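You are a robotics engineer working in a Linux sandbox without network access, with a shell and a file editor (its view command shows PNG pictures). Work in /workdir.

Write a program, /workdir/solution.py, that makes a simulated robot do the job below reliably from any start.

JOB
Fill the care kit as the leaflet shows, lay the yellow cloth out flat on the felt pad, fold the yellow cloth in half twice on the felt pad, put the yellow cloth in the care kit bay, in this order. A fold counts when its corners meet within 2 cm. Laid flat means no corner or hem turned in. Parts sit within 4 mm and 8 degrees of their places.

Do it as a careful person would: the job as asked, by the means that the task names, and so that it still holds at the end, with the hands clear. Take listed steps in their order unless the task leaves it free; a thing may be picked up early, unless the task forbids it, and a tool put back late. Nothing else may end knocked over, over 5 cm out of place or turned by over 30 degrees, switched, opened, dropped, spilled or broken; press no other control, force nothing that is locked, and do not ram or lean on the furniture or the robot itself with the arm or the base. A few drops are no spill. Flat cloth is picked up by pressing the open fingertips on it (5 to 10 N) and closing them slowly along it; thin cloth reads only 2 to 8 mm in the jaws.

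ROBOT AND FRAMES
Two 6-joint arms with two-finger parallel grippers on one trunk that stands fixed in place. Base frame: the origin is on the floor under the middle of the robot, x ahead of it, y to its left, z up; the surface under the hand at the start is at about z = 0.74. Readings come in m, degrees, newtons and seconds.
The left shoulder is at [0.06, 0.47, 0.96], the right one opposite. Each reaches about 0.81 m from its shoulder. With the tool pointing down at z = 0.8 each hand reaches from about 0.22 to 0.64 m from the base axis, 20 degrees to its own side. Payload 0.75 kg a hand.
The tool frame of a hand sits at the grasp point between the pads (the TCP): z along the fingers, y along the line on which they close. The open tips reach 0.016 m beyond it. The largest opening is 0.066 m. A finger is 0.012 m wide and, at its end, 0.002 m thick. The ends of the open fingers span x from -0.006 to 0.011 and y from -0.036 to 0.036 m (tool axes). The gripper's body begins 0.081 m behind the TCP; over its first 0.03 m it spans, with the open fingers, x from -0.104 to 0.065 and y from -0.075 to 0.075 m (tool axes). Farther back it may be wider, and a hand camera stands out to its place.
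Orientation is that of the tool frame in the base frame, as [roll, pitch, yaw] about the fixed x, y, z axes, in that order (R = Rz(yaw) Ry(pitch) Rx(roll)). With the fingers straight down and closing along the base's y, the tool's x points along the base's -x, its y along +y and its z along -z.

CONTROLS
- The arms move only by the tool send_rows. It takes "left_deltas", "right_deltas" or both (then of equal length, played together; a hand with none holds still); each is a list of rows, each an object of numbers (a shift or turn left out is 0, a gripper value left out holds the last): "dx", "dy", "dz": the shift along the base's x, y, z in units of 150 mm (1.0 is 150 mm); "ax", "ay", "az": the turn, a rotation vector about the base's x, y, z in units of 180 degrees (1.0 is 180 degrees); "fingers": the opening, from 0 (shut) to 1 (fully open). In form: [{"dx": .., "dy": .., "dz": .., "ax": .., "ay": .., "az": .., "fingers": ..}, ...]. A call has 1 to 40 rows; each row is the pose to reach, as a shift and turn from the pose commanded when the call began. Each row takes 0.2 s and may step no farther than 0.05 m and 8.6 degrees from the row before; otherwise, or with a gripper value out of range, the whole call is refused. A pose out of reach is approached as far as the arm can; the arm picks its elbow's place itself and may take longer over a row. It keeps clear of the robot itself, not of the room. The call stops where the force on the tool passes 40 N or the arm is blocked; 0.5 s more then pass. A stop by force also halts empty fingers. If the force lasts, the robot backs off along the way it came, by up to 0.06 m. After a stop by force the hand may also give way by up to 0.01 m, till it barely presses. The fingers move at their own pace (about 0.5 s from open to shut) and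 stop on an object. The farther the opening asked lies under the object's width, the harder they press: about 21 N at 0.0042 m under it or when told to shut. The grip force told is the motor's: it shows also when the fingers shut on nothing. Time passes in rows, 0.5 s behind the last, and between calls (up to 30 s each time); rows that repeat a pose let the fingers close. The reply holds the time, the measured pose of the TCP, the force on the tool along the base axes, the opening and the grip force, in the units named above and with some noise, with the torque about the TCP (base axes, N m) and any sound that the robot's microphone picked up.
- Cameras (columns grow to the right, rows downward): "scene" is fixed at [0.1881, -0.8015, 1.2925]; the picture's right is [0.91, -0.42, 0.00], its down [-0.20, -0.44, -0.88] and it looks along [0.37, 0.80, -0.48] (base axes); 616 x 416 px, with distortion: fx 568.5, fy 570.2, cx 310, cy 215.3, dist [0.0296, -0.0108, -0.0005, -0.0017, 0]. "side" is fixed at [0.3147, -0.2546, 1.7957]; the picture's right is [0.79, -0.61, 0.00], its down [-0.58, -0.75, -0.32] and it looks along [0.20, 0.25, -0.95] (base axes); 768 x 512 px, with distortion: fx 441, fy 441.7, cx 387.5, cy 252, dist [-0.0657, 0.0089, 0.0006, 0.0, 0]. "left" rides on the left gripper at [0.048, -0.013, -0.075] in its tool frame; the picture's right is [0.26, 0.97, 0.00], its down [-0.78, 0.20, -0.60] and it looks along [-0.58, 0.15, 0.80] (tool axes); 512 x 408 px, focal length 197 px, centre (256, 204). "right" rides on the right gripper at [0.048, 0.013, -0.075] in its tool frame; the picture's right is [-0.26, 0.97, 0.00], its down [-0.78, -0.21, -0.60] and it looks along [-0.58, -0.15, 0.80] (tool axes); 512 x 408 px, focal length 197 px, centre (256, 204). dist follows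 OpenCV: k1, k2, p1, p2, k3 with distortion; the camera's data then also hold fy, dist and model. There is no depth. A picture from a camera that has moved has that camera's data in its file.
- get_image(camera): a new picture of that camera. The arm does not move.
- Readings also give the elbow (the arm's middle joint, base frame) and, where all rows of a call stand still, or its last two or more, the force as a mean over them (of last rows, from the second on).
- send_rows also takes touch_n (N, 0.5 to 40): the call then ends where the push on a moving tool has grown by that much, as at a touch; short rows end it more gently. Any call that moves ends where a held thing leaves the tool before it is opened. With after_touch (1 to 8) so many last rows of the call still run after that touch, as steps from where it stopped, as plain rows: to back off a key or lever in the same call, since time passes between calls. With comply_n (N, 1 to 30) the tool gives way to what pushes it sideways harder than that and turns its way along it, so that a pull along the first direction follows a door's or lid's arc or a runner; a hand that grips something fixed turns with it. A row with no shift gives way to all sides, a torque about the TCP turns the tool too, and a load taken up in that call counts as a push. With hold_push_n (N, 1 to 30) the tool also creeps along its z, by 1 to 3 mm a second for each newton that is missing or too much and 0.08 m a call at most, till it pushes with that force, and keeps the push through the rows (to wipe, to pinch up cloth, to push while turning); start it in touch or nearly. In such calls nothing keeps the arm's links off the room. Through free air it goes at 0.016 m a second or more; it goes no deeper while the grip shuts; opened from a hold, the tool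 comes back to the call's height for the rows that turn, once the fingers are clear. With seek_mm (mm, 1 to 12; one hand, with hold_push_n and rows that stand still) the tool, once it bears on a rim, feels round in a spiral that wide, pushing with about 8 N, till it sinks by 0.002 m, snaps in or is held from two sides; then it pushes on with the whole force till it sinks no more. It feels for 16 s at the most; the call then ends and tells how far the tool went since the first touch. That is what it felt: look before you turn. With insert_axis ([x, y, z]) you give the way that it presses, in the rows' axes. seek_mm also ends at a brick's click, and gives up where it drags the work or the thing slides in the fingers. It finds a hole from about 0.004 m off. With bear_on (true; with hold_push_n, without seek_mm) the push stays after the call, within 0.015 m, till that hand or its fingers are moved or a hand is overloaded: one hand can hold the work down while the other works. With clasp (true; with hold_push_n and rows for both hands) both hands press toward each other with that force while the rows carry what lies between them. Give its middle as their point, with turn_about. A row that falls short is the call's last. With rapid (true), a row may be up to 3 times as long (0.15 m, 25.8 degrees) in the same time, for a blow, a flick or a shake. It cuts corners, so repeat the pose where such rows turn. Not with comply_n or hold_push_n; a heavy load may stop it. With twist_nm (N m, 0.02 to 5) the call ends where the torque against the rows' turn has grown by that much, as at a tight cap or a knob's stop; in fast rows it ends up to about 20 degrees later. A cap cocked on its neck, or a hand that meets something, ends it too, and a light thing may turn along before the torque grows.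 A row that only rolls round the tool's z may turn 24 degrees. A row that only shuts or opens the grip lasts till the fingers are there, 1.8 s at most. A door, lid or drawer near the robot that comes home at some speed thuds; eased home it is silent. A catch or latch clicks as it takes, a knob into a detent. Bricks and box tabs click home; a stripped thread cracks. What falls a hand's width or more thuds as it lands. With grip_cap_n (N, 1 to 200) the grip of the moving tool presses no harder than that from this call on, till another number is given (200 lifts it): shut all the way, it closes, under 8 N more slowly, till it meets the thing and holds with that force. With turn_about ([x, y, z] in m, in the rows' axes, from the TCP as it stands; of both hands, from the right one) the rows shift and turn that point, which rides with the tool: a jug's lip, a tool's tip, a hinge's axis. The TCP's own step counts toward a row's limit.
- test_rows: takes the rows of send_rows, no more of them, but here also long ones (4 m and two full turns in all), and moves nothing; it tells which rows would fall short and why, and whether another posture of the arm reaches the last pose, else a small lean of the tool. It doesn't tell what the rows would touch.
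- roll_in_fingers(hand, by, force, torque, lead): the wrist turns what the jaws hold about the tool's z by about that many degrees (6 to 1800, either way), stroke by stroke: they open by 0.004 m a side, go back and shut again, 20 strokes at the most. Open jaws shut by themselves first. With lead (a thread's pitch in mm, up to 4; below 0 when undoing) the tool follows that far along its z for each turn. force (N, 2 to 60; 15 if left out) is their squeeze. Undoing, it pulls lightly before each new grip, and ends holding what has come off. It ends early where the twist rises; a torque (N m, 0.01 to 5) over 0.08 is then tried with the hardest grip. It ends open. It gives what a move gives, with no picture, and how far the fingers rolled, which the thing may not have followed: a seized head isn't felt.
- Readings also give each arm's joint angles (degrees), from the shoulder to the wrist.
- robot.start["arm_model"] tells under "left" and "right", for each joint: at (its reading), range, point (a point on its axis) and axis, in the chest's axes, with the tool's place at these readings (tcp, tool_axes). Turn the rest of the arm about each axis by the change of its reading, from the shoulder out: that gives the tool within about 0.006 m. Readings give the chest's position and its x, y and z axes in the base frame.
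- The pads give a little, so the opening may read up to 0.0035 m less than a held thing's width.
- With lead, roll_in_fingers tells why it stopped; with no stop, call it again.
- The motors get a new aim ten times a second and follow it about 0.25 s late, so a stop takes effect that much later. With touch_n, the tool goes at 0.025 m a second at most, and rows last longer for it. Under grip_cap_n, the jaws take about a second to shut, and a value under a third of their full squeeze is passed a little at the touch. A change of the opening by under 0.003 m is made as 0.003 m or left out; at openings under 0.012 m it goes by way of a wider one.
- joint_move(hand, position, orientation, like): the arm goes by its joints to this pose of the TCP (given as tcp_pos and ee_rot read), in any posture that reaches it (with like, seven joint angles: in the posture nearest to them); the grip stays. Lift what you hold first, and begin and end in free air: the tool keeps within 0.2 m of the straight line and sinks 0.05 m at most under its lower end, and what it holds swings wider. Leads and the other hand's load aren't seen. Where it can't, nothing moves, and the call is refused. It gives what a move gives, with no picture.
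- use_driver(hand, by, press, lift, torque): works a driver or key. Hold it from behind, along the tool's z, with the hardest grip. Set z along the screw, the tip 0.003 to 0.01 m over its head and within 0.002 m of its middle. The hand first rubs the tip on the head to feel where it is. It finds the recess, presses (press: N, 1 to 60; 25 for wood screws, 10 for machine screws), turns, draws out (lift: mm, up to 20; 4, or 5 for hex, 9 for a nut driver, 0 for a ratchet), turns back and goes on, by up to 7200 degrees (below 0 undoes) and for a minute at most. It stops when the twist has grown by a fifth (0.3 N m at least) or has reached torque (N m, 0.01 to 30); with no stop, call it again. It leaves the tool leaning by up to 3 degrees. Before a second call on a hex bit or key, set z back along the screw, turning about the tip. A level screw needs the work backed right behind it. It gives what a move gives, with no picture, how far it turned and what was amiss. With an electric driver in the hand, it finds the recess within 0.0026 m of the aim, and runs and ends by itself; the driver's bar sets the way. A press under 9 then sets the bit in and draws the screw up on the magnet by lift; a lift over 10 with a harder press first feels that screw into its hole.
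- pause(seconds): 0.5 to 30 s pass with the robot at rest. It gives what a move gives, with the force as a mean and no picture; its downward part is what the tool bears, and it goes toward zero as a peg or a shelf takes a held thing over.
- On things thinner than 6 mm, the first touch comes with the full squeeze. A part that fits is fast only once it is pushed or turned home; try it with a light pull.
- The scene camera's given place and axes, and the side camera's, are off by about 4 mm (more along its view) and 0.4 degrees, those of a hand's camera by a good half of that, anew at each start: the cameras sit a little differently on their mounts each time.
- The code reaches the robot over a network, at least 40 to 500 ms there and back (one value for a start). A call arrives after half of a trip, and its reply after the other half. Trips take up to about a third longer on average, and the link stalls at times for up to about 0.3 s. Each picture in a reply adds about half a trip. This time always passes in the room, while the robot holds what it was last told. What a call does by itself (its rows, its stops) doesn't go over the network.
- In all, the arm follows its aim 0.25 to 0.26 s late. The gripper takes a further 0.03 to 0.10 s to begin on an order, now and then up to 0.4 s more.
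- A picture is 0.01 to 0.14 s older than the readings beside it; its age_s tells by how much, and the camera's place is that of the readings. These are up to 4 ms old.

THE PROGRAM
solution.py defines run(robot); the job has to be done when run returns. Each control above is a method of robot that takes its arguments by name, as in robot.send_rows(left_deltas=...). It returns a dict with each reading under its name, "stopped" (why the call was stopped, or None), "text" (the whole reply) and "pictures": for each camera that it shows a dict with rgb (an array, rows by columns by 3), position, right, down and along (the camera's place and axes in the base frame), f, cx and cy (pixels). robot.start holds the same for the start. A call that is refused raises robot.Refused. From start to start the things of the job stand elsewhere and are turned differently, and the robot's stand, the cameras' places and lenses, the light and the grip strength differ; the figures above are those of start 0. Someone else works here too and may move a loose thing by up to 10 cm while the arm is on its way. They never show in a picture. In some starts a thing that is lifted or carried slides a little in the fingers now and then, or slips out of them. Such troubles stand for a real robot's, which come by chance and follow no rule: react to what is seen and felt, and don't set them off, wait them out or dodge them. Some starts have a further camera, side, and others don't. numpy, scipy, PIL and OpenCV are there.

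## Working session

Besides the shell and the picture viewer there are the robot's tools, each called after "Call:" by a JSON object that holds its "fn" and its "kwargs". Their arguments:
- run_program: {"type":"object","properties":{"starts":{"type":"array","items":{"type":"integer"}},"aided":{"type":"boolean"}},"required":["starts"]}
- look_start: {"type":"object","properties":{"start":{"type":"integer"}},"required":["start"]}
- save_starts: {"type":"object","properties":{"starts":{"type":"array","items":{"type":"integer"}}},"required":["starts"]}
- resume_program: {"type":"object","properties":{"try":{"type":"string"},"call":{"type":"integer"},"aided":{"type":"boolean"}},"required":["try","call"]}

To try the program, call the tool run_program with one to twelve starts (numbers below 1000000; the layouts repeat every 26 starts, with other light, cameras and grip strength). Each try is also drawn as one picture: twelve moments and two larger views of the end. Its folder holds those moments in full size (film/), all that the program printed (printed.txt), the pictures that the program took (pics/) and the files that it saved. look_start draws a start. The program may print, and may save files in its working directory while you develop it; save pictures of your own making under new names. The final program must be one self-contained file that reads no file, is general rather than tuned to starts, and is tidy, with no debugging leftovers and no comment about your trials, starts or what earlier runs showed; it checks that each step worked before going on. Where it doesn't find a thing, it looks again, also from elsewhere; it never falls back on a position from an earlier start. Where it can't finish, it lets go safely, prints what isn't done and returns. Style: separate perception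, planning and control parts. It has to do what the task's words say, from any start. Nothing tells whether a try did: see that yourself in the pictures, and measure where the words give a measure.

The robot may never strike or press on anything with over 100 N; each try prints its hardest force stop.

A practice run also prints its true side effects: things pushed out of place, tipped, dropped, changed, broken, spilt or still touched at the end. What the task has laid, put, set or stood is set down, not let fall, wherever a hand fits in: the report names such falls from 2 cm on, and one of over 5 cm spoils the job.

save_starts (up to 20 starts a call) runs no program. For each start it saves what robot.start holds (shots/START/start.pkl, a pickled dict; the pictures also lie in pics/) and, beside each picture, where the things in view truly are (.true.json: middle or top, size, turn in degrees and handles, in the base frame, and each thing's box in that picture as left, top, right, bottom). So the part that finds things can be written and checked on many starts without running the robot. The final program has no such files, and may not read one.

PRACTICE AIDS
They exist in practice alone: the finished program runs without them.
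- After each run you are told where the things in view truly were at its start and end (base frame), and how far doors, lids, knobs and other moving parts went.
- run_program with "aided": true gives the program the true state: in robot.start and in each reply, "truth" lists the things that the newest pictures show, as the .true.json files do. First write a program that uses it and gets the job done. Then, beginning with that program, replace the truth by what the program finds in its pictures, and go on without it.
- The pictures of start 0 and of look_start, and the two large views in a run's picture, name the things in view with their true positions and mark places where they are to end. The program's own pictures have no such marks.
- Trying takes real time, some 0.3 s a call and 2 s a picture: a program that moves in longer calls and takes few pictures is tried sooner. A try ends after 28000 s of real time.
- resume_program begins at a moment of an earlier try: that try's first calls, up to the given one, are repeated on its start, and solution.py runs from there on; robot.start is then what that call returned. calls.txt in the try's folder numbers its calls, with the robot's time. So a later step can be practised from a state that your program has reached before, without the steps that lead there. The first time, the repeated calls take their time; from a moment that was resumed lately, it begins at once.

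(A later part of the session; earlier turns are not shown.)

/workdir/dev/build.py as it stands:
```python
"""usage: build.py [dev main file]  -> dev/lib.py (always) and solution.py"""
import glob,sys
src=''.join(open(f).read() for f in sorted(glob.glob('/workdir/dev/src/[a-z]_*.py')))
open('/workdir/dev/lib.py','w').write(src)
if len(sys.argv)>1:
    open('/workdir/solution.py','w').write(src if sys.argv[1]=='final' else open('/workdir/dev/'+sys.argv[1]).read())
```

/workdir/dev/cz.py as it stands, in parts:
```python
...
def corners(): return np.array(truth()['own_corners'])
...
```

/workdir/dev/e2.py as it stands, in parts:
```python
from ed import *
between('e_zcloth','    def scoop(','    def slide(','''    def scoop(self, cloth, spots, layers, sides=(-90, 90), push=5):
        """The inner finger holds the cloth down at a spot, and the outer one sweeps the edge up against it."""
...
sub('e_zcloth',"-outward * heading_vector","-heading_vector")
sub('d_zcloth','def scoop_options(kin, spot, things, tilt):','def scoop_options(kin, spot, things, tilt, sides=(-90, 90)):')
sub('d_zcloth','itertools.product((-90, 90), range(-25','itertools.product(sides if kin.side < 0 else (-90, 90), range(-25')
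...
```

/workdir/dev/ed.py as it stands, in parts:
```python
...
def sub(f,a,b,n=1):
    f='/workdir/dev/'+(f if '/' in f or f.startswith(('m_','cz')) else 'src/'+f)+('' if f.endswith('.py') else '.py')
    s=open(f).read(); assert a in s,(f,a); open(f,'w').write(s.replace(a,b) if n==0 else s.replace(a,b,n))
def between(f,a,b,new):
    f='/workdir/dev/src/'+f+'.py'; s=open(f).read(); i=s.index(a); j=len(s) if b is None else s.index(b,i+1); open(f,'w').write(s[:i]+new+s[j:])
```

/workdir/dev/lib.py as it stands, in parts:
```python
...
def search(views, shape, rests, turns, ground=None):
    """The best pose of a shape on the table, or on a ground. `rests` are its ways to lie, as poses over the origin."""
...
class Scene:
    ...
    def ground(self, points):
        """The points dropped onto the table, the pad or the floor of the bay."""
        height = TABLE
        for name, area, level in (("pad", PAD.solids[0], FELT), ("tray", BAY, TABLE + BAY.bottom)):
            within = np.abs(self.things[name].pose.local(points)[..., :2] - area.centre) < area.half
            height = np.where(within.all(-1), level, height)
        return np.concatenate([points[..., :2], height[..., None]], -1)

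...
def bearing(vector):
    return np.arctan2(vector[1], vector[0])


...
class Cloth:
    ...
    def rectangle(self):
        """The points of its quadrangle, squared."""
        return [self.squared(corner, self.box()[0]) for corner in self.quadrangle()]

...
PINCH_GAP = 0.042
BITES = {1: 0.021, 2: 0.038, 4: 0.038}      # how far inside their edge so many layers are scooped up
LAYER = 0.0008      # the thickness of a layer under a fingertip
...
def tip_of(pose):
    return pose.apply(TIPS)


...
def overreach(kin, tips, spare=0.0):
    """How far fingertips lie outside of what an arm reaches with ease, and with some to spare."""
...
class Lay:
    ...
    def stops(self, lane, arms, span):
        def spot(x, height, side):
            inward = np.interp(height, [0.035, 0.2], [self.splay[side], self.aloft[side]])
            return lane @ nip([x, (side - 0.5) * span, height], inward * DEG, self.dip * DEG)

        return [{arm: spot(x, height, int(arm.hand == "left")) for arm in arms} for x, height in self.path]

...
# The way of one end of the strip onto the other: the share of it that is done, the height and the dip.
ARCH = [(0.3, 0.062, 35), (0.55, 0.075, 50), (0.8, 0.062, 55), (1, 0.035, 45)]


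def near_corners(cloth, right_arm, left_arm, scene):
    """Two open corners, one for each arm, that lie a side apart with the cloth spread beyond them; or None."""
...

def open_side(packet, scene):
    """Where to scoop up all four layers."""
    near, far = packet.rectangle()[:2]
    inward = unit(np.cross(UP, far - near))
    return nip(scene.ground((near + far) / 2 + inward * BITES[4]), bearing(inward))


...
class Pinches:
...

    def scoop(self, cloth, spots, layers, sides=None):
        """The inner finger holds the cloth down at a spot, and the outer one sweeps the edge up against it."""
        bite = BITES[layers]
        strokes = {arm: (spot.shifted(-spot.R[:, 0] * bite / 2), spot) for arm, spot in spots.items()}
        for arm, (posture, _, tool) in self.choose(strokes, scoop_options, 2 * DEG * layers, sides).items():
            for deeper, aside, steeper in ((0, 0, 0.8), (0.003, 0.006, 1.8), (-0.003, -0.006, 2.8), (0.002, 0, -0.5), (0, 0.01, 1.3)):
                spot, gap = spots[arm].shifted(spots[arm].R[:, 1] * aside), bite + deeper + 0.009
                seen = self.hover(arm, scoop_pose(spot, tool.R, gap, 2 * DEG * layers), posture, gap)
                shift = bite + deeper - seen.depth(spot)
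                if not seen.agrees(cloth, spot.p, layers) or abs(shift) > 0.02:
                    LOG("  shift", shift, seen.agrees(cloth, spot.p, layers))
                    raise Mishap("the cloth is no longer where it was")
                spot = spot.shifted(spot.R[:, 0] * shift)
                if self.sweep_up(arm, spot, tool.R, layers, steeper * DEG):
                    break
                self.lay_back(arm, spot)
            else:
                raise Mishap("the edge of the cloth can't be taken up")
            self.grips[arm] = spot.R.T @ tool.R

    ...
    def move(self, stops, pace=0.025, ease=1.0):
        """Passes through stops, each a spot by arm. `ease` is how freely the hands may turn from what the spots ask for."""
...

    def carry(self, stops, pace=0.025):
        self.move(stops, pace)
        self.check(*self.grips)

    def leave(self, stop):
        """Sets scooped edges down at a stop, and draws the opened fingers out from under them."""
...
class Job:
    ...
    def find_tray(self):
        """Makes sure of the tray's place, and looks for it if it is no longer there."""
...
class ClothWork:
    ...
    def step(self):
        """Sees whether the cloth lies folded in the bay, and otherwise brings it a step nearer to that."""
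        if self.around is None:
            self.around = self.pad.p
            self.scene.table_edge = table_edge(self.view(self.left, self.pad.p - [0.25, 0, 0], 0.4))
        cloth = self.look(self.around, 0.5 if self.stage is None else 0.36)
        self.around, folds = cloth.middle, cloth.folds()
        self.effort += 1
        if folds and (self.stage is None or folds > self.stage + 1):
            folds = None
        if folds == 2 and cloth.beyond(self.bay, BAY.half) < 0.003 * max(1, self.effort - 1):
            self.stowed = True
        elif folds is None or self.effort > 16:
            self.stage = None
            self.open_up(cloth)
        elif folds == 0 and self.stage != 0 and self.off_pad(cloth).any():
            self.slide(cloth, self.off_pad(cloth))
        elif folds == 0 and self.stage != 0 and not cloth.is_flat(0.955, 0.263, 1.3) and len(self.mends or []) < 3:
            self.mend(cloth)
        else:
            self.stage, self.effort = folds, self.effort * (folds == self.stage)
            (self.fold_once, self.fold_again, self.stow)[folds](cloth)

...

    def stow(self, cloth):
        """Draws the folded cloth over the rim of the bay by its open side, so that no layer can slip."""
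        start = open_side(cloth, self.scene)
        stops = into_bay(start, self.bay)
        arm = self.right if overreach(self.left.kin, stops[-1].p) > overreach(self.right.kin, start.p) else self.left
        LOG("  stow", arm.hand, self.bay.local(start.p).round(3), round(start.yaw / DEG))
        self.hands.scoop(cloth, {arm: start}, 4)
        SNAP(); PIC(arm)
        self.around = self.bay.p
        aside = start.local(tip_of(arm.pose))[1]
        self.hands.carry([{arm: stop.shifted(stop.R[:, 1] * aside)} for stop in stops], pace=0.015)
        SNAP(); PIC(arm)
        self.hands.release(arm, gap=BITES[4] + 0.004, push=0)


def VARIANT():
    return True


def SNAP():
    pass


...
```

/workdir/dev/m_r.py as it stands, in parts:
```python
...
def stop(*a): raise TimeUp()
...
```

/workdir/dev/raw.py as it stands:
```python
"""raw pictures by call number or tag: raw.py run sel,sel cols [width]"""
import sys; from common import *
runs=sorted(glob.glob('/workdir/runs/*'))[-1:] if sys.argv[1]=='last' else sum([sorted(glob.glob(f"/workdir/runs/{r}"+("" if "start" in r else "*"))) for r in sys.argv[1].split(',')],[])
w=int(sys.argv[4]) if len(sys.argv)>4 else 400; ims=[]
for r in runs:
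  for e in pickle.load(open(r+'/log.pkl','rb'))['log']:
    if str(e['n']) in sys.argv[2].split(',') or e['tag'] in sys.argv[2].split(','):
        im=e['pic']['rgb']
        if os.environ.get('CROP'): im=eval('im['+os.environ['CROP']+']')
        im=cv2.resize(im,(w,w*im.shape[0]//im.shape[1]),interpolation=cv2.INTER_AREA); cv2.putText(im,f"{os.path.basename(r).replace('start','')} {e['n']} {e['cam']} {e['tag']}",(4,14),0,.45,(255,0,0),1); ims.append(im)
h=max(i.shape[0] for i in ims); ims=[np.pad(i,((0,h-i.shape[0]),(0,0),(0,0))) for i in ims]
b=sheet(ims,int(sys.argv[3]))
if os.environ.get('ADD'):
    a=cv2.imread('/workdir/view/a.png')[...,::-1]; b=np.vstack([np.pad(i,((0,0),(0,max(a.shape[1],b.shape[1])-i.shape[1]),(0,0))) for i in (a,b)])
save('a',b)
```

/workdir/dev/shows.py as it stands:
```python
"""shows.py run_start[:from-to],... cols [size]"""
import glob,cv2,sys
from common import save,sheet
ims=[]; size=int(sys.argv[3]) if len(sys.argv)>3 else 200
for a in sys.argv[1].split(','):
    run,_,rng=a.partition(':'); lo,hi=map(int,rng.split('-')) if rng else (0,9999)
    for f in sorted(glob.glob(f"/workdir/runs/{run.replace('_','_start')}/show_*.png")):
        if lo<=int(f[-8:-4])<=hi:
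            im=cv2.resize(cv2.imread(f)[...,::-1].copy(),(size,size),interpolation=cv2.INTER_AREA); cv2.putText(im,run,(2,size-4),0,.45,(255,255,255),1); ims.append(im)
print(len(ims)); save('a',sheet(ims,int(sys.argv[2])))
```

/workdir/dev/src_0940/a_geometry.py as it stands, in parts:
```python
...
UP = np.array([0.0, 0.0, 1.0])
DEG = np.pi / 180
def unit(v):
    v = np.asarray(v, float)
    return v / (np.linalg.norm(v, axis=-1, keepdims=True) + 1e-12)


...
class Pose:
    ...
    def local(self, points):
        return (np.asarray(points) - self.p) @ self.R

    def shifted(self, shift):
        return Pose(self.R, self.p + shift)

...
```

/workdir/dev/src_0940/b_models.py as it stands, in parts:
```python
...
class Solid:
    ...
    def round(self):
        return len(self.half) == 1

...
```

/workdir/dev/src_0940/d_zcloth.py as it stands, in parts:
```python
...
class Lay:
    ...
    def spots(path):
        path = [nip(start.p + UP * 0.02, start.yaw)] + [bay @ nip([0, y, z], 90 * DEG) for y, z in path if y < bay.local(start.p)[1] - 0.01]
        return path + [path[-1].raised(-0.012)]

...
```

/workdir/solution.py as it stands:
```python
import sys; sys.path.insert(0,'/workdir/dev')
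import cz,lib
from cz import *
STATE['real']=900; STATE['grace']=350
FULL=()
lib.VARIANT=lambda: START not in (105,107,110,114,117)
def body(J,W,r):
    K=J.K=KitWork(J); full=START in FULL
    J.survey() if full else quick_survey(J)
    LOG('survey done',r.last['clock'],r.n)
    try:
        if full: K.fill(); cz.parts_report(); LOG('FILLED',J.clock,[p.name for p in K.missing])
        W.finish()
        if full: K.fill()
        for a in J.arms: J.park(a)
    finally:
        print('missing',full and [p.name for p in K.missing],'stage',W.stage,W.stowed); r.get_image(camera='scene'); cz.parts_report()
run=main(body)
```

View /workdir/view/a.png

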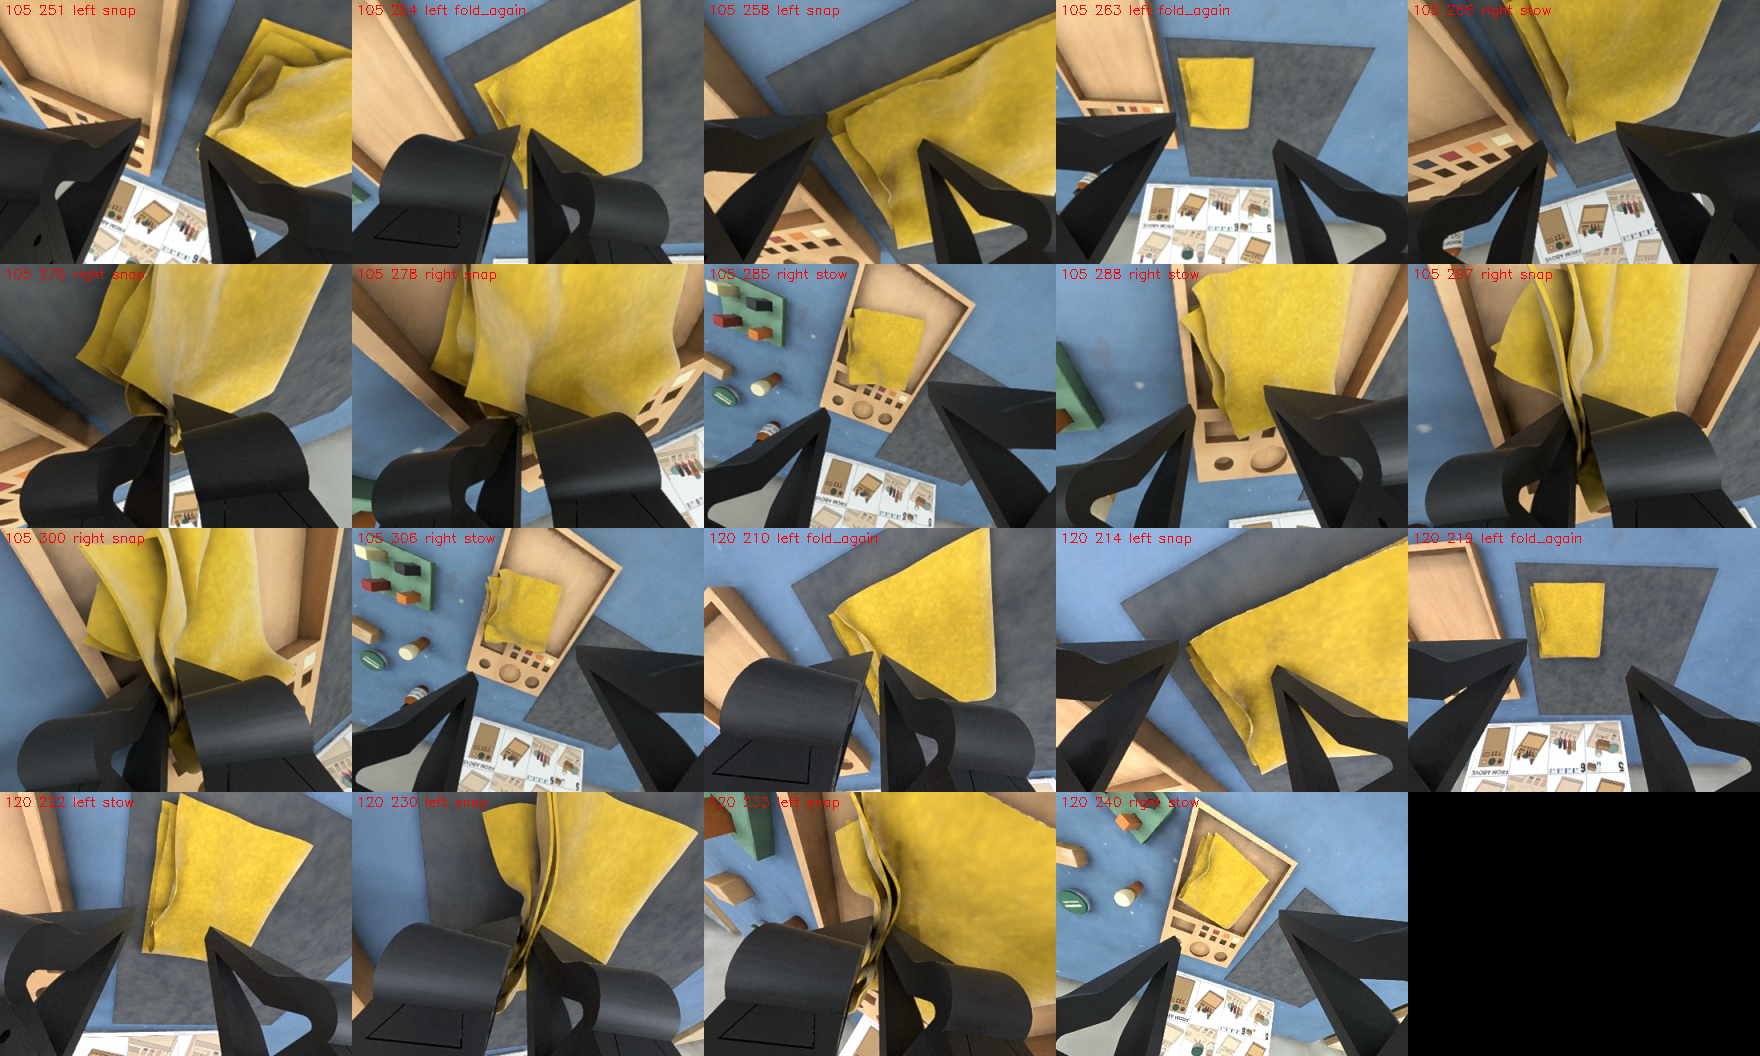

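```bash
cd /workdir; grep -n "reg \|nudged\|^\[" runs/142_start105/log.txt | cut -c1-80 | tail -42; sed -n 1,150p dev/src/f_job.py
```

```text
1:   reg left pad r1 sup 0.60 n 73 chi 0.0
2:   reg left pad r1 sup 0.14 n 19 chi 0.3
9:[42] t=63 take_lowest
14:[56] t=97 take_apex
18:   reg left tray r0 sup 0.74 n 73 chi 2.0
22:[75] t=135 take_neighbour
29:[95] t=175 lay_flat
35:[111] t=207 mend
41:[124] t=223 mend
47:[137] t=241 slide
53:[149] t=257 mend
59:[162] t=274 fold_once
65:   reg left tray r0 sup 0.69 n 69 chi 0.8
69:[191] t=322 lower_hem
72:[197] t=340 lower_hem
83:[232] t=393 fold_again
92:   reg left tray r0 sup 0.22 n 26 chi 43.7
95:   reg left tray r0 sup 0.26 n 53 chi 17.5
97:[263] t=440 stow
100:   reg right tray r0 sup 0.16 n 15 chi 5.5
109:   reg right tray r0 sup 0.09 n 33 chi 0.7
111:[285] t=472 stow
114:   reg right tray r0 sup 0.06 n 18 chi 0.8
123:   reg right tray r0 sup 0.32 n 121 chi 55.6


# ======================================================================================
# The job: getting about, and the survey
# ======================================================================================


class Job:
    """The two arms and the scene, shared by the work on the parts and on the cloth."""

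    def __init__(self, robot):
        self.link = Link(robot)
        self.calibration = Calibration(("left", "right"), Scene.LANDMARKS)
        self.left, self.right = self.arms = [Arm(self.link, hand, self.calibration) for hand in ("left", "right")]
        self.scene = Scene(self.link, self.calibration)
        self.parked = set()

    @property
    def clock(self):
        return self.link.readings["clock"]

    def other(self, arm):
        return self.left if arm is self.right else self.right

    def obstacles(self, arm):
        return self.scene.others() + [Limb(self.other(arm))]

    def travel(self, arm, posture, gap=None):
        """Swings an arm to a posture, and sets its opening. The other one makes way if it has to, and can.

        A waist that has turned inward lags by its backlash till it is eased."""
        other = self.other(arm)
        if other.gap > 0.02 and clearance(arm.kin, np.linspace(arm.posture, posture, 12)[3:], OPENING, [Limb(other)]).min() < 0.01:
            self.park(other)
        self.parked.discard(arm)
        inward = posture[0] > arm.posture[0] + 2 * DEG
        for stop in route(arm.kin, arm.posture, posture, self.obstacles(arm), arm.held):
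            arm.swing(stop)
        if inward or (gap is not None and abs(gap - arm.gap) > 0.0015):
            arm.grip(gap)

    def park(self, arm):
        if arm not in self.parked:
            pose = Pose(tool_rotation(0, 15 * DEG), np.array([0.38, arm.kin.shoulder[1], 1.0]))
            for stop in route(arm.kin, arm.posture, arm.posture_for(pose, Kinematics.EASY), self.obstacles(arm), arm.held):
                arm.swing(stop)
            self.parked.add(arm)

    def look_at(self, arm, target, distance, turn=0, lean=5, alone=True):
        if alone:
            self.park(self.other(arm))
        posture = viewpoint(arm, np.array(target), distance, turn * DEG, lean * DEG, self.obstacles(arm))
        if posture is None:
            raise Mishap("there is no place to look from")
        self.travel(arm, posture, None if arm.held else OPENING)
        return self.look(arm)

    def look(self, arm):
        """A view past what the hand holds."""
        view = self.scene.look(arm)
        for part in arm.load:
            view.paint(view.clear, part.pose.apply(part.shape.corners), 0, margin=4)
        return view

    def find_landmark(self, name, arm, targets):
        for turn, target in itertools.product((0, 40), targets):
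            if self.scene.find_landmark(name, arm, self.look_at(arm, [*target, TABLE], 0.38, turn)):
                return self.scene.things[name].pose.p
        raise Mishap(f"the {name} is not found")

    def find_tray(self):
        """Makes sure of the tray's place, and looks for it if it is no longer there."""
        known = self.scene.things.get("tray")
        if not known or not self.look_at(self.right, known.pose.p, 0.34).registered["tray"]:
            targets = [known.pose.p[:2]] if known else []
            tray = self.find_landmark("tray", self.right, targets + [(0.53, -0.08), (0.5, 0.1), (0.55, -0.3)])
            self.look_at(self.right, tray, 0.28, 60, 0)
        return self.scene.things["tray"].pose.p

    def survey(self):
        """Finds the tray, the pad and the leaflet, and calibrates each arm by views of them from unlike postures."""
        self.find_tray()
        for arm, *view in ((self.right, 0.30, -50, 20), (self.right, 0.33, 0, 40), (self.left, 0.32, 0, 15), (self.left, 0.30, -40, 35)):
            if self.look_at(arm, self.scene.things["tray"].pose.p, *view).registered["tray"] is False:
                self.find_tray()
        y = self.scene.things["tray"].pose.p[1]
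        pad = self.find_landmark("pad", self.left, [(0.55, y + 0.32), (0.55, 0.4), (0.5, 0.15)])
        views = [self.look_at(self.left, pad, *view) for view in ((0.30, 60, 0), (0.30, -60, 10), (0.33, 20, 30))]
        self.scene.find("leaflet", views + [self.look_at(self.right, [0.66, pad[1] - 0.3, TABLE], 0.33, 10, 20)])


# ======================================================================================
# The job: the parts
# ======================================================================================


class KitWork:
    """Brings the parts into their pockets, by one step at a time that the state of things asks for."""

    def __init__(self, job):
        self.job, self.scene, self.arms = job, job.scene, job.arms
        self.unsure = True              # whether things may have moved since they were looked for
        self.missed = set()             # the parts that have once not been where they were seen
        self.strays = set()             # the parts that no longer stand as they were put out
        self.pulled = np.zeros(3)       # how far the tray has been drawn in
        self.grasp = self.nominal = self.relay = None
        self.deliveries = 0

    @property
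    def tray(self):
        return self.scene.things["tray"].pose

    @property
    def missing(self):
        return [part for part in PARTS if part.name not in self.scene.riders]

    @property
    def loose(self):
        return self.scene.others("tray", *self.scene.riders)

    @property
    def holder(self):
        return next((arm for arm in self.arms if arm.held), None)

    def fill(self):
        """Takes the parts in the leaflet's order. One that can't be brought in is tried again after the others."""
        for _ in range(3):
            for part in self.missing:
                for turn in range(24):
                    if part not in self.missing or (turn > 14 and not self.holder):
                        break
                    self.attempt(self.step, part)
                if self.holder:
                    raise Mishap(f"the {part.name} can't be put down")
            for _ in range(3):
                if np.linalg.norm(self.pulled) > 0.04:
                    self.attempt(self.push_tray_back)
            self.attempt(self.inspect)
            if not self.missing:
                break

    def attempt(self, action, *arguments):
        try:
            action(*arguments)
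        except Mishap as mishap:
            LOG("MISHAP", mishap)
            self.unsure = True
            for arm in self.arms:
                if arm.lost:
                    arm.held = None
```

```bash
cd /workdir/dev; cat > e.py <<'EOF'
from ed import *
between('d_zcloth','def open_side(',None,'''def near_side(packet, scene, inset=0.052):
    """Where to scoop up all four layers, close to their corners."""
    right, _, _, left = packet.rectangle()
    along = unit((left - right) * [1, 1, 0])
    inward = np.cross(along, UP)
    return nip(scene.ground(right + along * inset + inward * BITES[4]), bearing(inward))


def into_bay(start, packet, bay):
    """The stops that lift the folded cloth by a spot of its near side till it hangs, and lay it into the bay from the far end on."""
    aside = -start.local(packet.box()[0].p)[1]
    lift = [start @ nip([x, 0, z], 0) for x, z in ((0.015, 0.045), (0.05, 0.10), (0.06, 0.16))]
    return lift + [bay @ nip([x, aside, z], 0, dip * DEG) for x, z, dip in INTO_BAY]
''')
sub('d_zcloth','''ARCH = [(0.3, 0.062, 35), (0.55, 0.075, 50), (0.8, 0.062, 55), (1, 0.035, 45)]
''','''ARCH = [(0.3, 0.062, 35), (0.55, 0.075, 50), (0.8, 0.062, 55), (1, 0.035, 45)]
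# The way of the folded cloth's near side into the bay: x, height and dip.
INTO_BAY = [(0.02, 0.165, 0), (0.05, 0.135, 0), (0.05, 0.10, -5), (0.015, 0.075, -15), (-0.034, 0.03, -30), (-0.042, 0.011, -35)]
''')
sub('d_zcloth','BITES = {1: 0.021, 2: 0.038, 4: 0.038}','BITES = {1: 0.021, 2: 0.038, 4: 0.033}')
between('g_cloth','    def stow(self, cloth):','def VARIANT','''    def stow(self, cloth):
        """Takes the folded cloth by its near side, where all layers end, so that none can slip, and lays it into the bay."""
        start = near_side(cloth, self.scene)
        *stops, end = into_bay(start, cloth, self.bay)
        arm = min(self.arms, key=lambda arm: overreach(arm.kin, np.array([start.p, end.p]), spare=1).max())
        LOG("  stow", arm.hand, self.bay.local(start.p).round(3), round(start.yaw / DEG))
        self.hands.scoop(cloth, {arm: start}, 4, bound_for=[nip(end.p, start.yaw)])
        SNAP(); PIC(arm)
        self.around, aside = self.bay.p, start.R[:, 1] * start.local(tip_of(arm.pose))[1]
        self.hands.carry([{arm: stop.shifted(aside)} for stop in stops[:4]], pace=0.02, ease=0.3)
        SNAP(); PIC(arm)
        self.hands.carry([{arm: stop.shifted(aside)} for stop in stops[4:]], pace=0.015, ease=0.3)
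        SNAP(); PIC(arm)
        self.hands.leave({arm: end.shifted(aside)})


''')
sub('g_cloth','''            folds = None
        if folds == 2 and''','''            folds = None
        if folds == 2:
            self.job.find_tray()
        if folds == 2 and''')
sub('e_zcloth','''    def carry(self, stops, pace=0.025):
        self.move(stops, pace)''','''    def carry(self, stops, pace=0.025, ease=1.0):
        self.move(stops, pace, ease)''')
sub('e_zcloth','''    def scoop(self, cloth, spots, layers, sides=None):
        """The inner finger holds the cloth down at a spot, and the outer one sweeps the edge up against it."""
        bite = BITES[layers]
        strokes = {arm: (spot.shifted(-spot.R[:, 0] * bite / 2), spot) for arm, spot in spots.items()}
        for arm, (posture, _, tool) in''','''    def scoop(self, cloth, spots, layers, sides=None, bound_for=()):
        """The inner finger holds the cloth down at a spot, and the outer one sweeps the edge up against it.

        The hand leans so that it also reaches the spots that it is bound for."""
        bite = BITES[layers]
        strokes = {arm: (spot, spot.shifted(-spot.R[:, 0] * bite / 2), *bound_for) for arm, spot in spots.items()}
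        for arm, (posture, tool, *_) in''')
EOF
PYTHONPATH=. python e.py; cat m_r.py; cat rs.sh; cat ck.py; grep -n "def inverse" -A22 src/a_geometry.py src/b_models.py src/d_planning.py | head -60
```

```text
import sys; sys.path.insert(0,'/workdir/dev')
from cz import *
STATE['real']=300
def stop(*a): raise TimeUp()
ClothWork.open_up=stop
def body(J,W,r):
    W.effort=0
    for i in range(2):
        try: W.step()
        except Mishap as m: LOG('MISHAP',m); W.put_down()
        if W.stowed or W.stage is None: break
    ck.save(J,r); W.look(W.around,.3).folds()
    r.get_image(camera='scene')
run=main(body,'136_start83',198)
#!/bin/bash
# the newest run: its log in short, and its pictures
cd /workdir/dev; date +%T; d=$(ls -d ../runs/* | tail -1); grep -v "reg \|^lane\|^ck " $d/log.txt | sed -E 's/\[\[0, 0, 0\].*\]\], /  /; s/\[\[-?[0-9]+, -?[0-9]+\], [^(]*\(/(/; s/\.0([],])/\1/g; s/, /,/g' | cut -c1-${3:-170}; n=$(basename $d | sed 's/_start/_/'); PYTHONPATH=.:$PYTHONPATH python shows.py $n:0-2000 ${1:-5} ${2:-300}
"""checkpoints of a Job for resume_program (development only)"""
import pickle,glob,lib
def _ids():
    d={'shape:'+n:s for n,s in lib.SHAPES.items()}; d.update({'part:'+p.name:p for p in lib.PARTS}); return d
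def save(job,rec,tag='',quiet=True):
    back={id(v):k for k,v in _ids().items()}; back[id(rec)]='robot'
    rec.pause(seconds=0.5)
    class P(pickle.Pickler):
        def persistent_id(s,o): return back.get(id(o))
    keep=job.link.readings; job.link.readings=None
    P(open(f'ck_{rec.n}.pkl','wb')).dump((job,rec.n,rec.truth)); job.link.readings=keep
    lib.LOG('ck',rec.n)
def load(rec,run,n):
    ids=_ids(); ids['robot']=rec
    class U(pickle.Unpickler):
        def persistent_load(s,k): return ids[k]
    job,rec.n,truth=U(open(f'/workdir/runs/{run}/ck_{n}.pkl','rb')).load(); rec.truth=truth|rec.truth
    job.link.readings=rec.start
    if not hasattr(job.link,'aims'): job.link.aims={}
    if hasattr(job,'W'): job.W.__dict__.setdefault('stowed',False)
    return job
def find(start,cands):
    def t(run,n): return float([l for l in open(f'/workdir/runs/{run}/calls.txt') if l.split()[0]==str(n)][0].split()[1])
    return min(cands,key=lambda c:abs(t(*c)-start['clock']))
src/a_geometry.py:73:    def inverse(self):
src/a_geometry.py-74-        return Pose(self.R.T, -self.R.T @ self.p)
src/a_geometry.py-75-
src/a_geometry.py-76-    def apply(self, points):
src/a_geometry.py-77-        return np.asarray(points) @ self.R.T + self.p
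src/a_geometry.py-78-
src/a_geometry.py-79-    def local(self, points):
src/a_geometry.py-80-        return (np.asarray(points) - self.p) @ self.R
src/a_geometry.py-81-
src/a_geometry.py-82-    def shifted(self, shift):
src/a_geometry.py-83-        return Pose(self.R, self.p + shift)
src/a_geometry.py-84-
src/a_geometry.py-85-    def raised(self, height):
src/a_geometry.py-86-        return self.shifted(UP * height)
src/a_geometry.py-87-
src/a_geometry.py-88-    def nudged(self, step):
src/a_geometry.py-89-        """Turned about its own origin by step[:3] and shifted by step[3:], in the parent's axes."""
src/a_geometry.py-90-        return Pose(rot_exp(step[:3]) @ self.R, self.p + step[3:])
src/a_geometry.py-91-
src/a_geometry.py-92-    def step_to(self, other):
src/a_geometry.py-93-        return np.r_[rot_log(other.R @ self.R.T), other.p - self.p]
src/a_geometry.py-94-
src/a_geometry.py-95-    @property
--
src/a_geometry.py:181:    def inverse(self, pose, near, reach=REACH, margin=3 * DEG):
src/a_geometry.py-182-        """The posture for a pose that lies nearest to `near`, or None where there is none."""
src/a_geometry.py-183-        options, span = self.postures(pose.R, pose.p)
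src/a_geometry.py-184-        options = [q for q in options if self.within_limits(q, margin)]
src/a_geometry.py-185-        if span > reach or not options:
src/a_geometry.py-186-            return None
src/a_geometry.py-187-        return min(options, key=lambda q: np.abs(q - near).sum())
src/a_geometry.py-188-
src/a_geometry.py-189-    def gravity_torque(self, q):
src/a_geometry.py-190-        axes, points, _, tcp = self.chain(q)
src/a_geometry.py-191-        links = [(0.8, (points[1] + points[2]) / 2, 2), (0.75, (points[2] + points[3]) / 2, 3),
src/a_geometry.py-192-                 (0.6, (points[3] + tcp) / 2, 6)]
src/a_geometry.py-193-        torque = np.zeros(6)
src/a_geometry.py-194-        for mass, centre, carriers in links:
src/a_geometry.py-195-            torque[:carriers] -= 9.81 * mass * (axes * np.cross(centre - points, UP)).sum(1)[:carriers]
src/a_geometry.py-196-        return torque
```

```bash
cd /workdir; python dev/build.py m_r.py; python dev/names.py dev/lib.py
```

```text
unused: ['__matmul__']
unknown attrs: ['Refused', 'get_image', 'start']
```

Call:
{"fn": "resume_program", "kwargs": {"try": "136_start83", "call": 197, "aided": true}}

```text
start 83: the program ran to its end; ended at 491 s after 73 calls; force stops 0; side effects: none; picture: runs/143_start83/film.png
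truly, at the start (base frame, m): care kit tray middle [0.518, -0.095, 0.753], turned -93.0 degrees; small oil bottle middle [0.682, -0.248, 0.783], turned -70.0 degrees; beeswax tin middle [0.628, -0.343, 0.752], turned -80.0 degrees; round wax dauber middle [0.541, -0.276, 0.776], turned -91.0 degrees; cork rubbing block middle [0.523, -0.351, 0.756], turned -86.0 degrees; cream filler stick middle [0.42, -0.332, 0.774], turned -96.0 degrees; orange filler stick middle [0.466, -0.286, 0.774], turned -96.0 degrees; red filler stick middle [0.461, -0.336, 0.774], turned -96.0 degrees; black filler stick middle [0.425, -0.282, 0.774], turned -96.0 degrees; yellow cloth middle [0.54, 0.24, 0.763], its own corners [[0.505, 0.229, 0.744], [0.56, 0.159, 0.744], [0.48, 0.21, 0.769], [0.612, 0.332, 0.748]], 20% lying open; felt pad top [0.555, 0.215, 0.743], turned -90.0 degrees; care kit bay top [0.464, -0.092, 0.746], turned -93.0 degrees
truly, at the end (base frame, m): care kit tray middle [0.518, -0.095, 0.753], turned -93.0 degrees; small oil bottle middle [0.682, -0.248, 0.783], turned -70.0 degrees; beeswax tin middle [0.628, -0.343, 0.752], turned -80.0 degrees; round wax dauber middle [0.541, -0.276, 0.776], turned -91.0 degrees; cork rubbing block middle [0.523, -0.351, 0.756], turned -86.0 degrees; cream filler stick middle [0.42, -0.332, 0.774], turned -96.0 degrees; orange filler stick middle [0.466, -0.286, 0.774], turned -96.0 degrees; red filler stick middle [0.461, -0.336, 0.774], turned -96.0 degrees; black filler stick middle [0.425, -0.282, 0.774], turned -96.0 degrees; yellow cloth middle [0.459, -0.095, 0.753], its own corners [[0.42, -0.146, 0.747], [0.452, -0.117, 0.777], [0.399, -0.159, 0.769], [0.403, -0.158, 0.75]], 25% lying open; felt pad top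 [0.555, 0.215, 0.743], turned -90.0 degrees; care kit bay top [0.464, -0.092, 0.746], turned -93.0 degrees; wax stick block middle [0.443, -0.309, 0.749], turned -96.0 degrees
real 247 sim 491.3 calls 271 pics 20
```

```bash
cd /workdir/dev; ./rs.sh 5 300 230; PYTHONPATH=.:$PYTHONPATH ADD=1 python raw.py last snap 5 330
```

```text
13:43:15
shape 0.502 [141. 287.] [137,288,141,277] 0.97 [0.4,0.5,0.6,0.4] (0.51,  [8,10,263,266,272,275])
[206] t=385 fold_again
  choose 0.0 [[21,34,103,5,42,20]]
  felt 2.1 2.0
  scoop left [1.9 7.7] [4.3 5.1 1.1] gap 0.0083
  lifted 0.0041 [0,0,0,0,0,0,0,0,1,1,1,1]
  snap [[455,243,786],[380,-470,982]] [[424,53,744],[432,276,784],[414,263,801],[426,64,746]] 0.0041 0.0161
  choose 0.6 [[52,62,45,-15,65,61]]
  pic [468,18,813] [[424,53,744],[443,93,782],[429,70,772],[426,62,746]] 0.0405
  choose 0.0 [[49,57,56,-0,68,14]]
  pic [444,72,748] [[424,53,744],[425,65,757],[427,56,755],[419,60,745]] 0.0616
shape 0.254 [144. 143.] [137,141,141,134] 0.96 [1,0.4,0.6,0.4] (0.26,  [9,11,11,14,15,19])
[241] t=445 stow
  stow left [-0.023  0.197 -0.003] 2
  choose 1.5 [[55,64,44,14,43,-43]]
  felt 2.7 4.4
  scoop left [ 1.5 13.1] [-1.1 -4.7  4.4] gap 0.0053
  lifted 0.0048
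  snap [[451,96,766],[475,-126,976]] [[427,69,744],[445,73,792],[438,64,787],[430,67,750]] 0.0048 0.066
  pic [451,96,766] [[427,69,744],[445,73,792],[438,64,787],[430,67,750]] 0.0048
  snap [[525,-85,909],[497,-156,976]] [[499,-108,887],[565,-84,915],[506,-117,929],[502,-115,901]] 0.0048 0.066
  pic [525,-85,909] [[499,-108,887],[565,-84,915],[506,-117,929],[502,-115,901]] 0.0048
  snap [[426,-120,779],[473,-127,969]] [[420,-136,747],[459,-127,800],[405,-153,785],[410,-148,755]] 0.0048 0.066
  pic [426,-120,779] [[420,-136,747],[459,-127,800],[405,-153,785],[410,-148,755]] 0.0048
  leave [[-1,-0,-1]]
  snap [[418,-117,756],[474,-126,970]] [[418,-144,747],[451,-117,772],[404,-149,779],[401,-152,748]] 0.0048 0.066
shape 0.246 [142. 145.] [140,143,143,123] 0.94 [0.4,0.4,0.7,0.6] (0.25,  [19,21,33,53,68,69])
3
```

View /workdir/view/a.png

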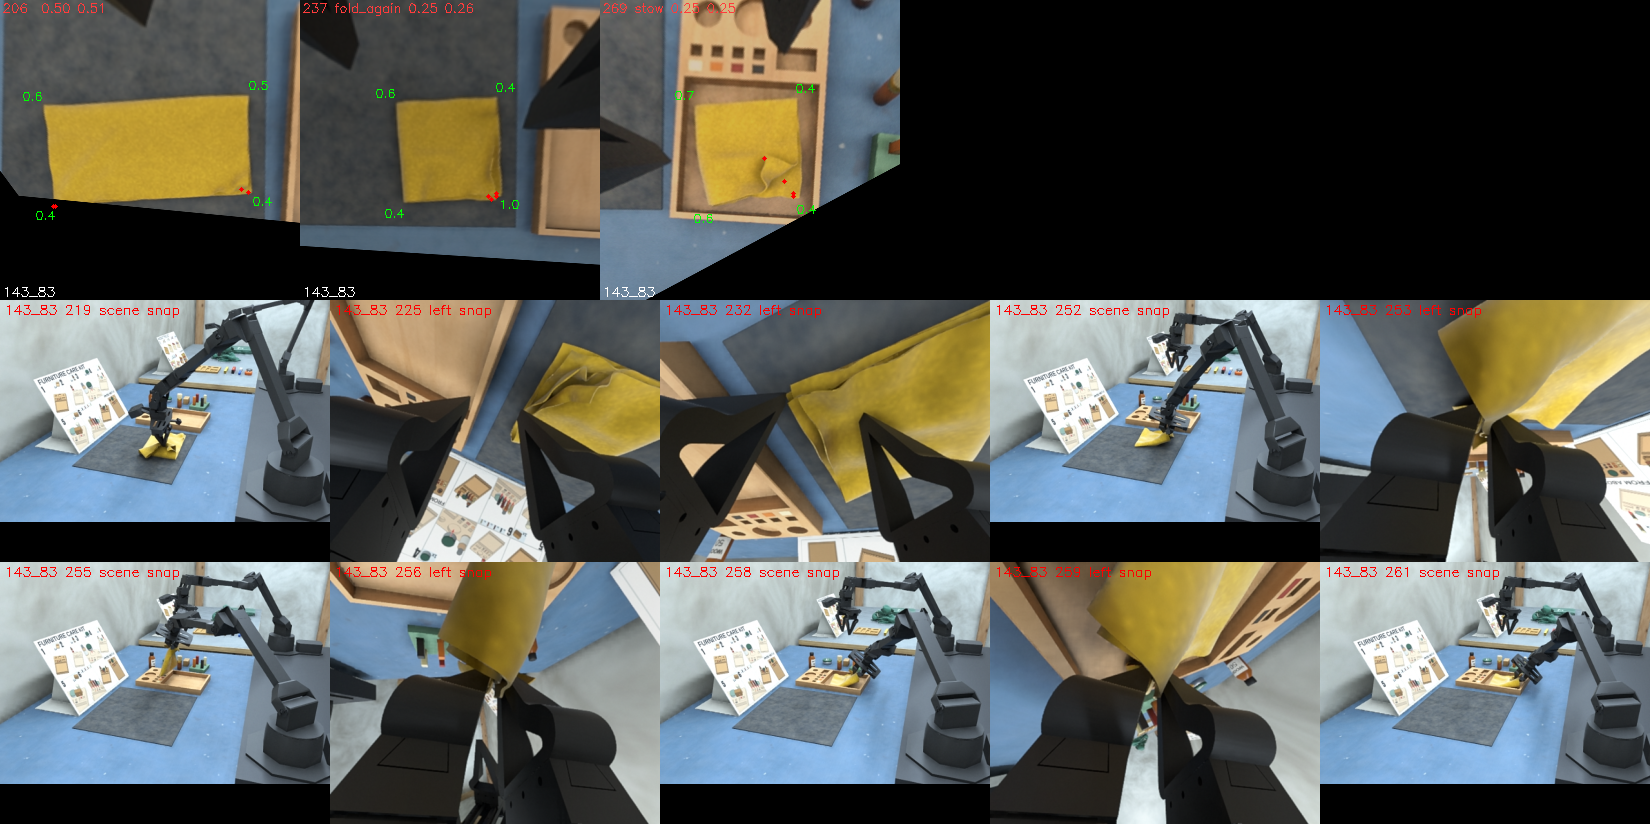

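```bash
cd /workdir; for d in $(grep -l "stow" runs/*/log.txt); do echo "== $d"; sed -n '/\] t=.* stow/,$p' $d/log.txt | grep "stow\|^shape\|scoop\|slide\|MISHAP" | sed -E 's/\[\[0, 0, 0\].*\]\], /  /; s/\[\[-?[0-9]+, -?[0-9]+\], [^(]*\(/(/; s/\.0([],])/\1/g; s/, /,/g' | cut -c1-130 | head -7; grep -B3 -m1 "\] t=.* stow" $d/log.txt | grep ^shape | sed -E 's/.*\]\], /before /'; done 2>/dev/null | tail -110
```

```text
== runs/081_start0/log.txt
== runs/082_start0/log.txt
== runs/083_start2/log.txt
== runs/104_start0/log.txt
== runs/113_start57/log.txt
== runs/136_start79/log.txt
== runs/136_start83/log.txt
== runs/136_start85/log.txt
== runs/138_start83/log.txt
== runs/139_start83/log.txt
== runs/141_start83/log.txt
== runs/142_start105/log.txt
== runs/142_start120/log.txt
== runs/143_start83/log.txt
```

```bash
cd /workdir; python - <<'EOF'
import glob,re
for d in sorted(glob.glob('runs/*/log.txt')):
    L=open(d).read().split('\n'); k=[i for i,l in enumerate(L) if re.search(r't=\d+ stow',l)]
    if not k or int(d[5:8])>141: continue
    print('==',d); n=0
    for l in [l for l in L[:k[0]] if l.startswith('shape')][-1:]+L[k[0]:]:
        if re.search('stow|^shape|scoop|  slide|MISHAP',l) and n<8:
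            n+=1; print('  ',(l[:25]+' ... '+l[-32:]) if l.startswith('shape') else l[:90])
EOF
```

```text
== runs/081_start0/log.txt
   [216] t=395 stow
     scoop left [-1.3 -5.1  4. ] gap 0.0084
     stow [[-0.004, 0.333, 0.021], [-0.0, 0.14, 0.035], [-0.0, 0.1, 0.045], [-0.0, 0.02, 0.04
   [232] t=426 stow
     scoop right [ 3.7 -9.4  0.5] gap 0.012
     stow [[0.013, -0.063, 0.021]]
== runs/082_start0/log.txt
   [222] t=399 stow
     scoop left [-0.7 -3.3  2.3] gap 0.0096
     stow [[0.005, 0.334, 0.019], [0.0, 0.14, 0.035], [-0.0, 0.1, 0.045], [0.0, 0.02, 0.04], 
== runs/083_start2/log.txt
   shape 0.257 [0.53 0.55] 0 ...  -9]], [10, 17, 26, 30, 31, 40])
   [299] t=540 stow
     stow left [[0.047, 0.343, 0.017], [-0.0, 0.14, 0.035], [0.0, 0.1, 0.045], [-0.0, 0.02, 0
     scoop left [-1.1 -3.9  2.7] gap 0.0035
   shape 0.259 [0.54 0.55] 0 ... , -4]], [9, 13, 17, 24, 29, 34])
   [314] t=571 stow
     stow left [[0.01, -0.026, 0.02], [-0.0, -0.042, 0.025], [-0.0, -0.042, 0.013]]
   MISHAP the cloth is out of reach
== runs/104_start0/log.txt
   shape 0.246 [148. 140.] [ ... 0]], [7, 11, 13, 112, 122, 125])
   [246] t=388 stow
     stow left [[0.01, 0.341, 0.017], [0.0, 0.14, 0.035], [0.0, 0.1, 0.045], [0.0, 0.02, 0.04
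     scoop left [-1.1 -4.6  3.2] gap 0.006
== runs/113_start57/log.txt
   shape 0.246 [146. 147.] [ ...  -5]], [10, 13, 13, 13, 14, 15])
   [372] t=694 stow
     stow left [[0.002, 0.293, 0.017], [-0.0, 0.14, 0.035], [0.0, 0.1, 0.045], [0.0, 0.02, 0.
     scoop left -3 [-2.5 -7.7  2.7] gap 0.0038
   MISHAP the cloth can't be carried there
   shape 0.247 [146. 146.] [ ...  -7]], [11, 13, 13, 14, 16, 18])
   [386] t=715 stow
     stow left [[-0.0, 0.295, 0.017], [-0.0, 0.14, 0.035], [0.0, 0.1, 0.045], [-0.0, 0.02, 0.
== runs/136_start79/log.txt
   shape 0.265 [155. 147.] [ ... 5]], [11, 18, 29, 91, 106, 113])
   [254] t=492 stow
     stow left [[0.036, 0.336, 0.027], [0.0, 0.189, 0.018], [0.0, 0.189, 0.006]]
     scoop left [ 0.8 12.4] [ -5.4 -10.9   2.1] gap 0.0067
   shape 0.272 [146. 154.] [ ... 9]], [13, 35, 45, 87, 114, 120])
   [274] t=528 stow
     stow right [[0.001, 0.195, 0.027], [0.0, 0.14, 0.035], [0.0, 0.1, 0.045], [-0.0, 0.02, 0
     scoop right [ 0.5 12.1] [ 4.3 -2.3  4.3] gap 0.0043
== runs/136_start83/log.txt
   shape 0.256 [144. 143.] [ ... 1, 5]], [8, 10, 14, 16, 16, 20])
   [238] t=438 stow
     stow left [[-0.0, 0.321, 0.027], [0.0, 0.189, 0.018], [0.0, 0.189, 0.006]]
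     scoop left [ 0.6 12.2] [ 0.1 -6.6  2.5] gap 0.0085
   shape 0.254 [147. 146.] [ ... , -3]], [9, 12, 13, 20, 21, 32])
   [259] t=472 stow
     stow right [[0.005, 0.205, 0.027], [0.0, 0.14, 0.035], [0.0, 0.1, 0.045], [0.0, 0.02, 0.
     scoop right [-0.1 11.5] [ 9.1 -4.1  6.1] gap 0.0076
== runs/136_start85/log.txt
   shape 0.257 [145. 143.] [ ... 8, 0]], [7, 10, 15, 15, 16, 17])
   [522] t=800 stow
     stow left [[0.051, 0.333, 0.027], [0.0, 0.189, 0.018], [0.0, 0.189, 0.006]]
     scoop left [ 2.  13.6] [-1.7 -6.1  2.2] gap 0.0084
   shape 0.272 [152. 152.] [ ... 6, 3]], [6, 17, 20, 27, 35, 38])
   [542] t=831 stow
     stow right [[0.011, 0.2, 0.027], [-0.0, 0.14, 0.035], [0.0, 0.1, 0.045], [-0.0, 0.02, 0.
     scoop right [ 0.7 12.3] [ 3.4 -0.5  5.1] gap 0.0033
== runs/138_start83/log.txt
   shape 0.257 [146. 141.] [ ... 6, -2]], [6, 6, 10, 14, 14, 18])
   [237] t=436 stow
     stow right [-0.001  0.323 -0.003] 94 [-0.01  -0.148  0.   ]
     slide [0.479 0.213 0.745] [-0.01  -0.148  0.   ] 4
   shape 0.275 [149. 156.] [ ... 2, 7]], [8, 14, 20, 24, 33, 33])
   [248] t=453 stow
     stow right [ 0.002  0.19  -0.003] 96 [-0.006 -0.015  0.   ]
     scoop right [ 0.4 12. ] [ 7.2 -3.7  5.4] gap 0.006
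== runs/139_start83/log.txt
   shape 0.266 [145. 151.] [ ... 5, 1]], [6, 14, 14, 18, 22, 25])
   [238] t=438 stow
     stow right [ 0.019  0.171 -0.003] 91
   MISHAP the cloth is no longer where it was
   shape 0.266 [145. 151.] [ ... 5, 1]], [6, 14, 14, 18, 22, 25])
== runs/141_start83/log.txt
   shape 0.255 [147. 143.] [ ... , 1]], [11, 12, 15, 17, 19, 20])
   [238] t=437 stow
     stow right [ 0.019  0.188 -0.003] 94
     scoop right [ 1.5 13.1] [ 9.1 -4.6  6.8] gap 0.0069
   shape 0.26 [149. 144.] [1 ... 2, 0]], [5, 10, 13, 13, 16, 18])
```

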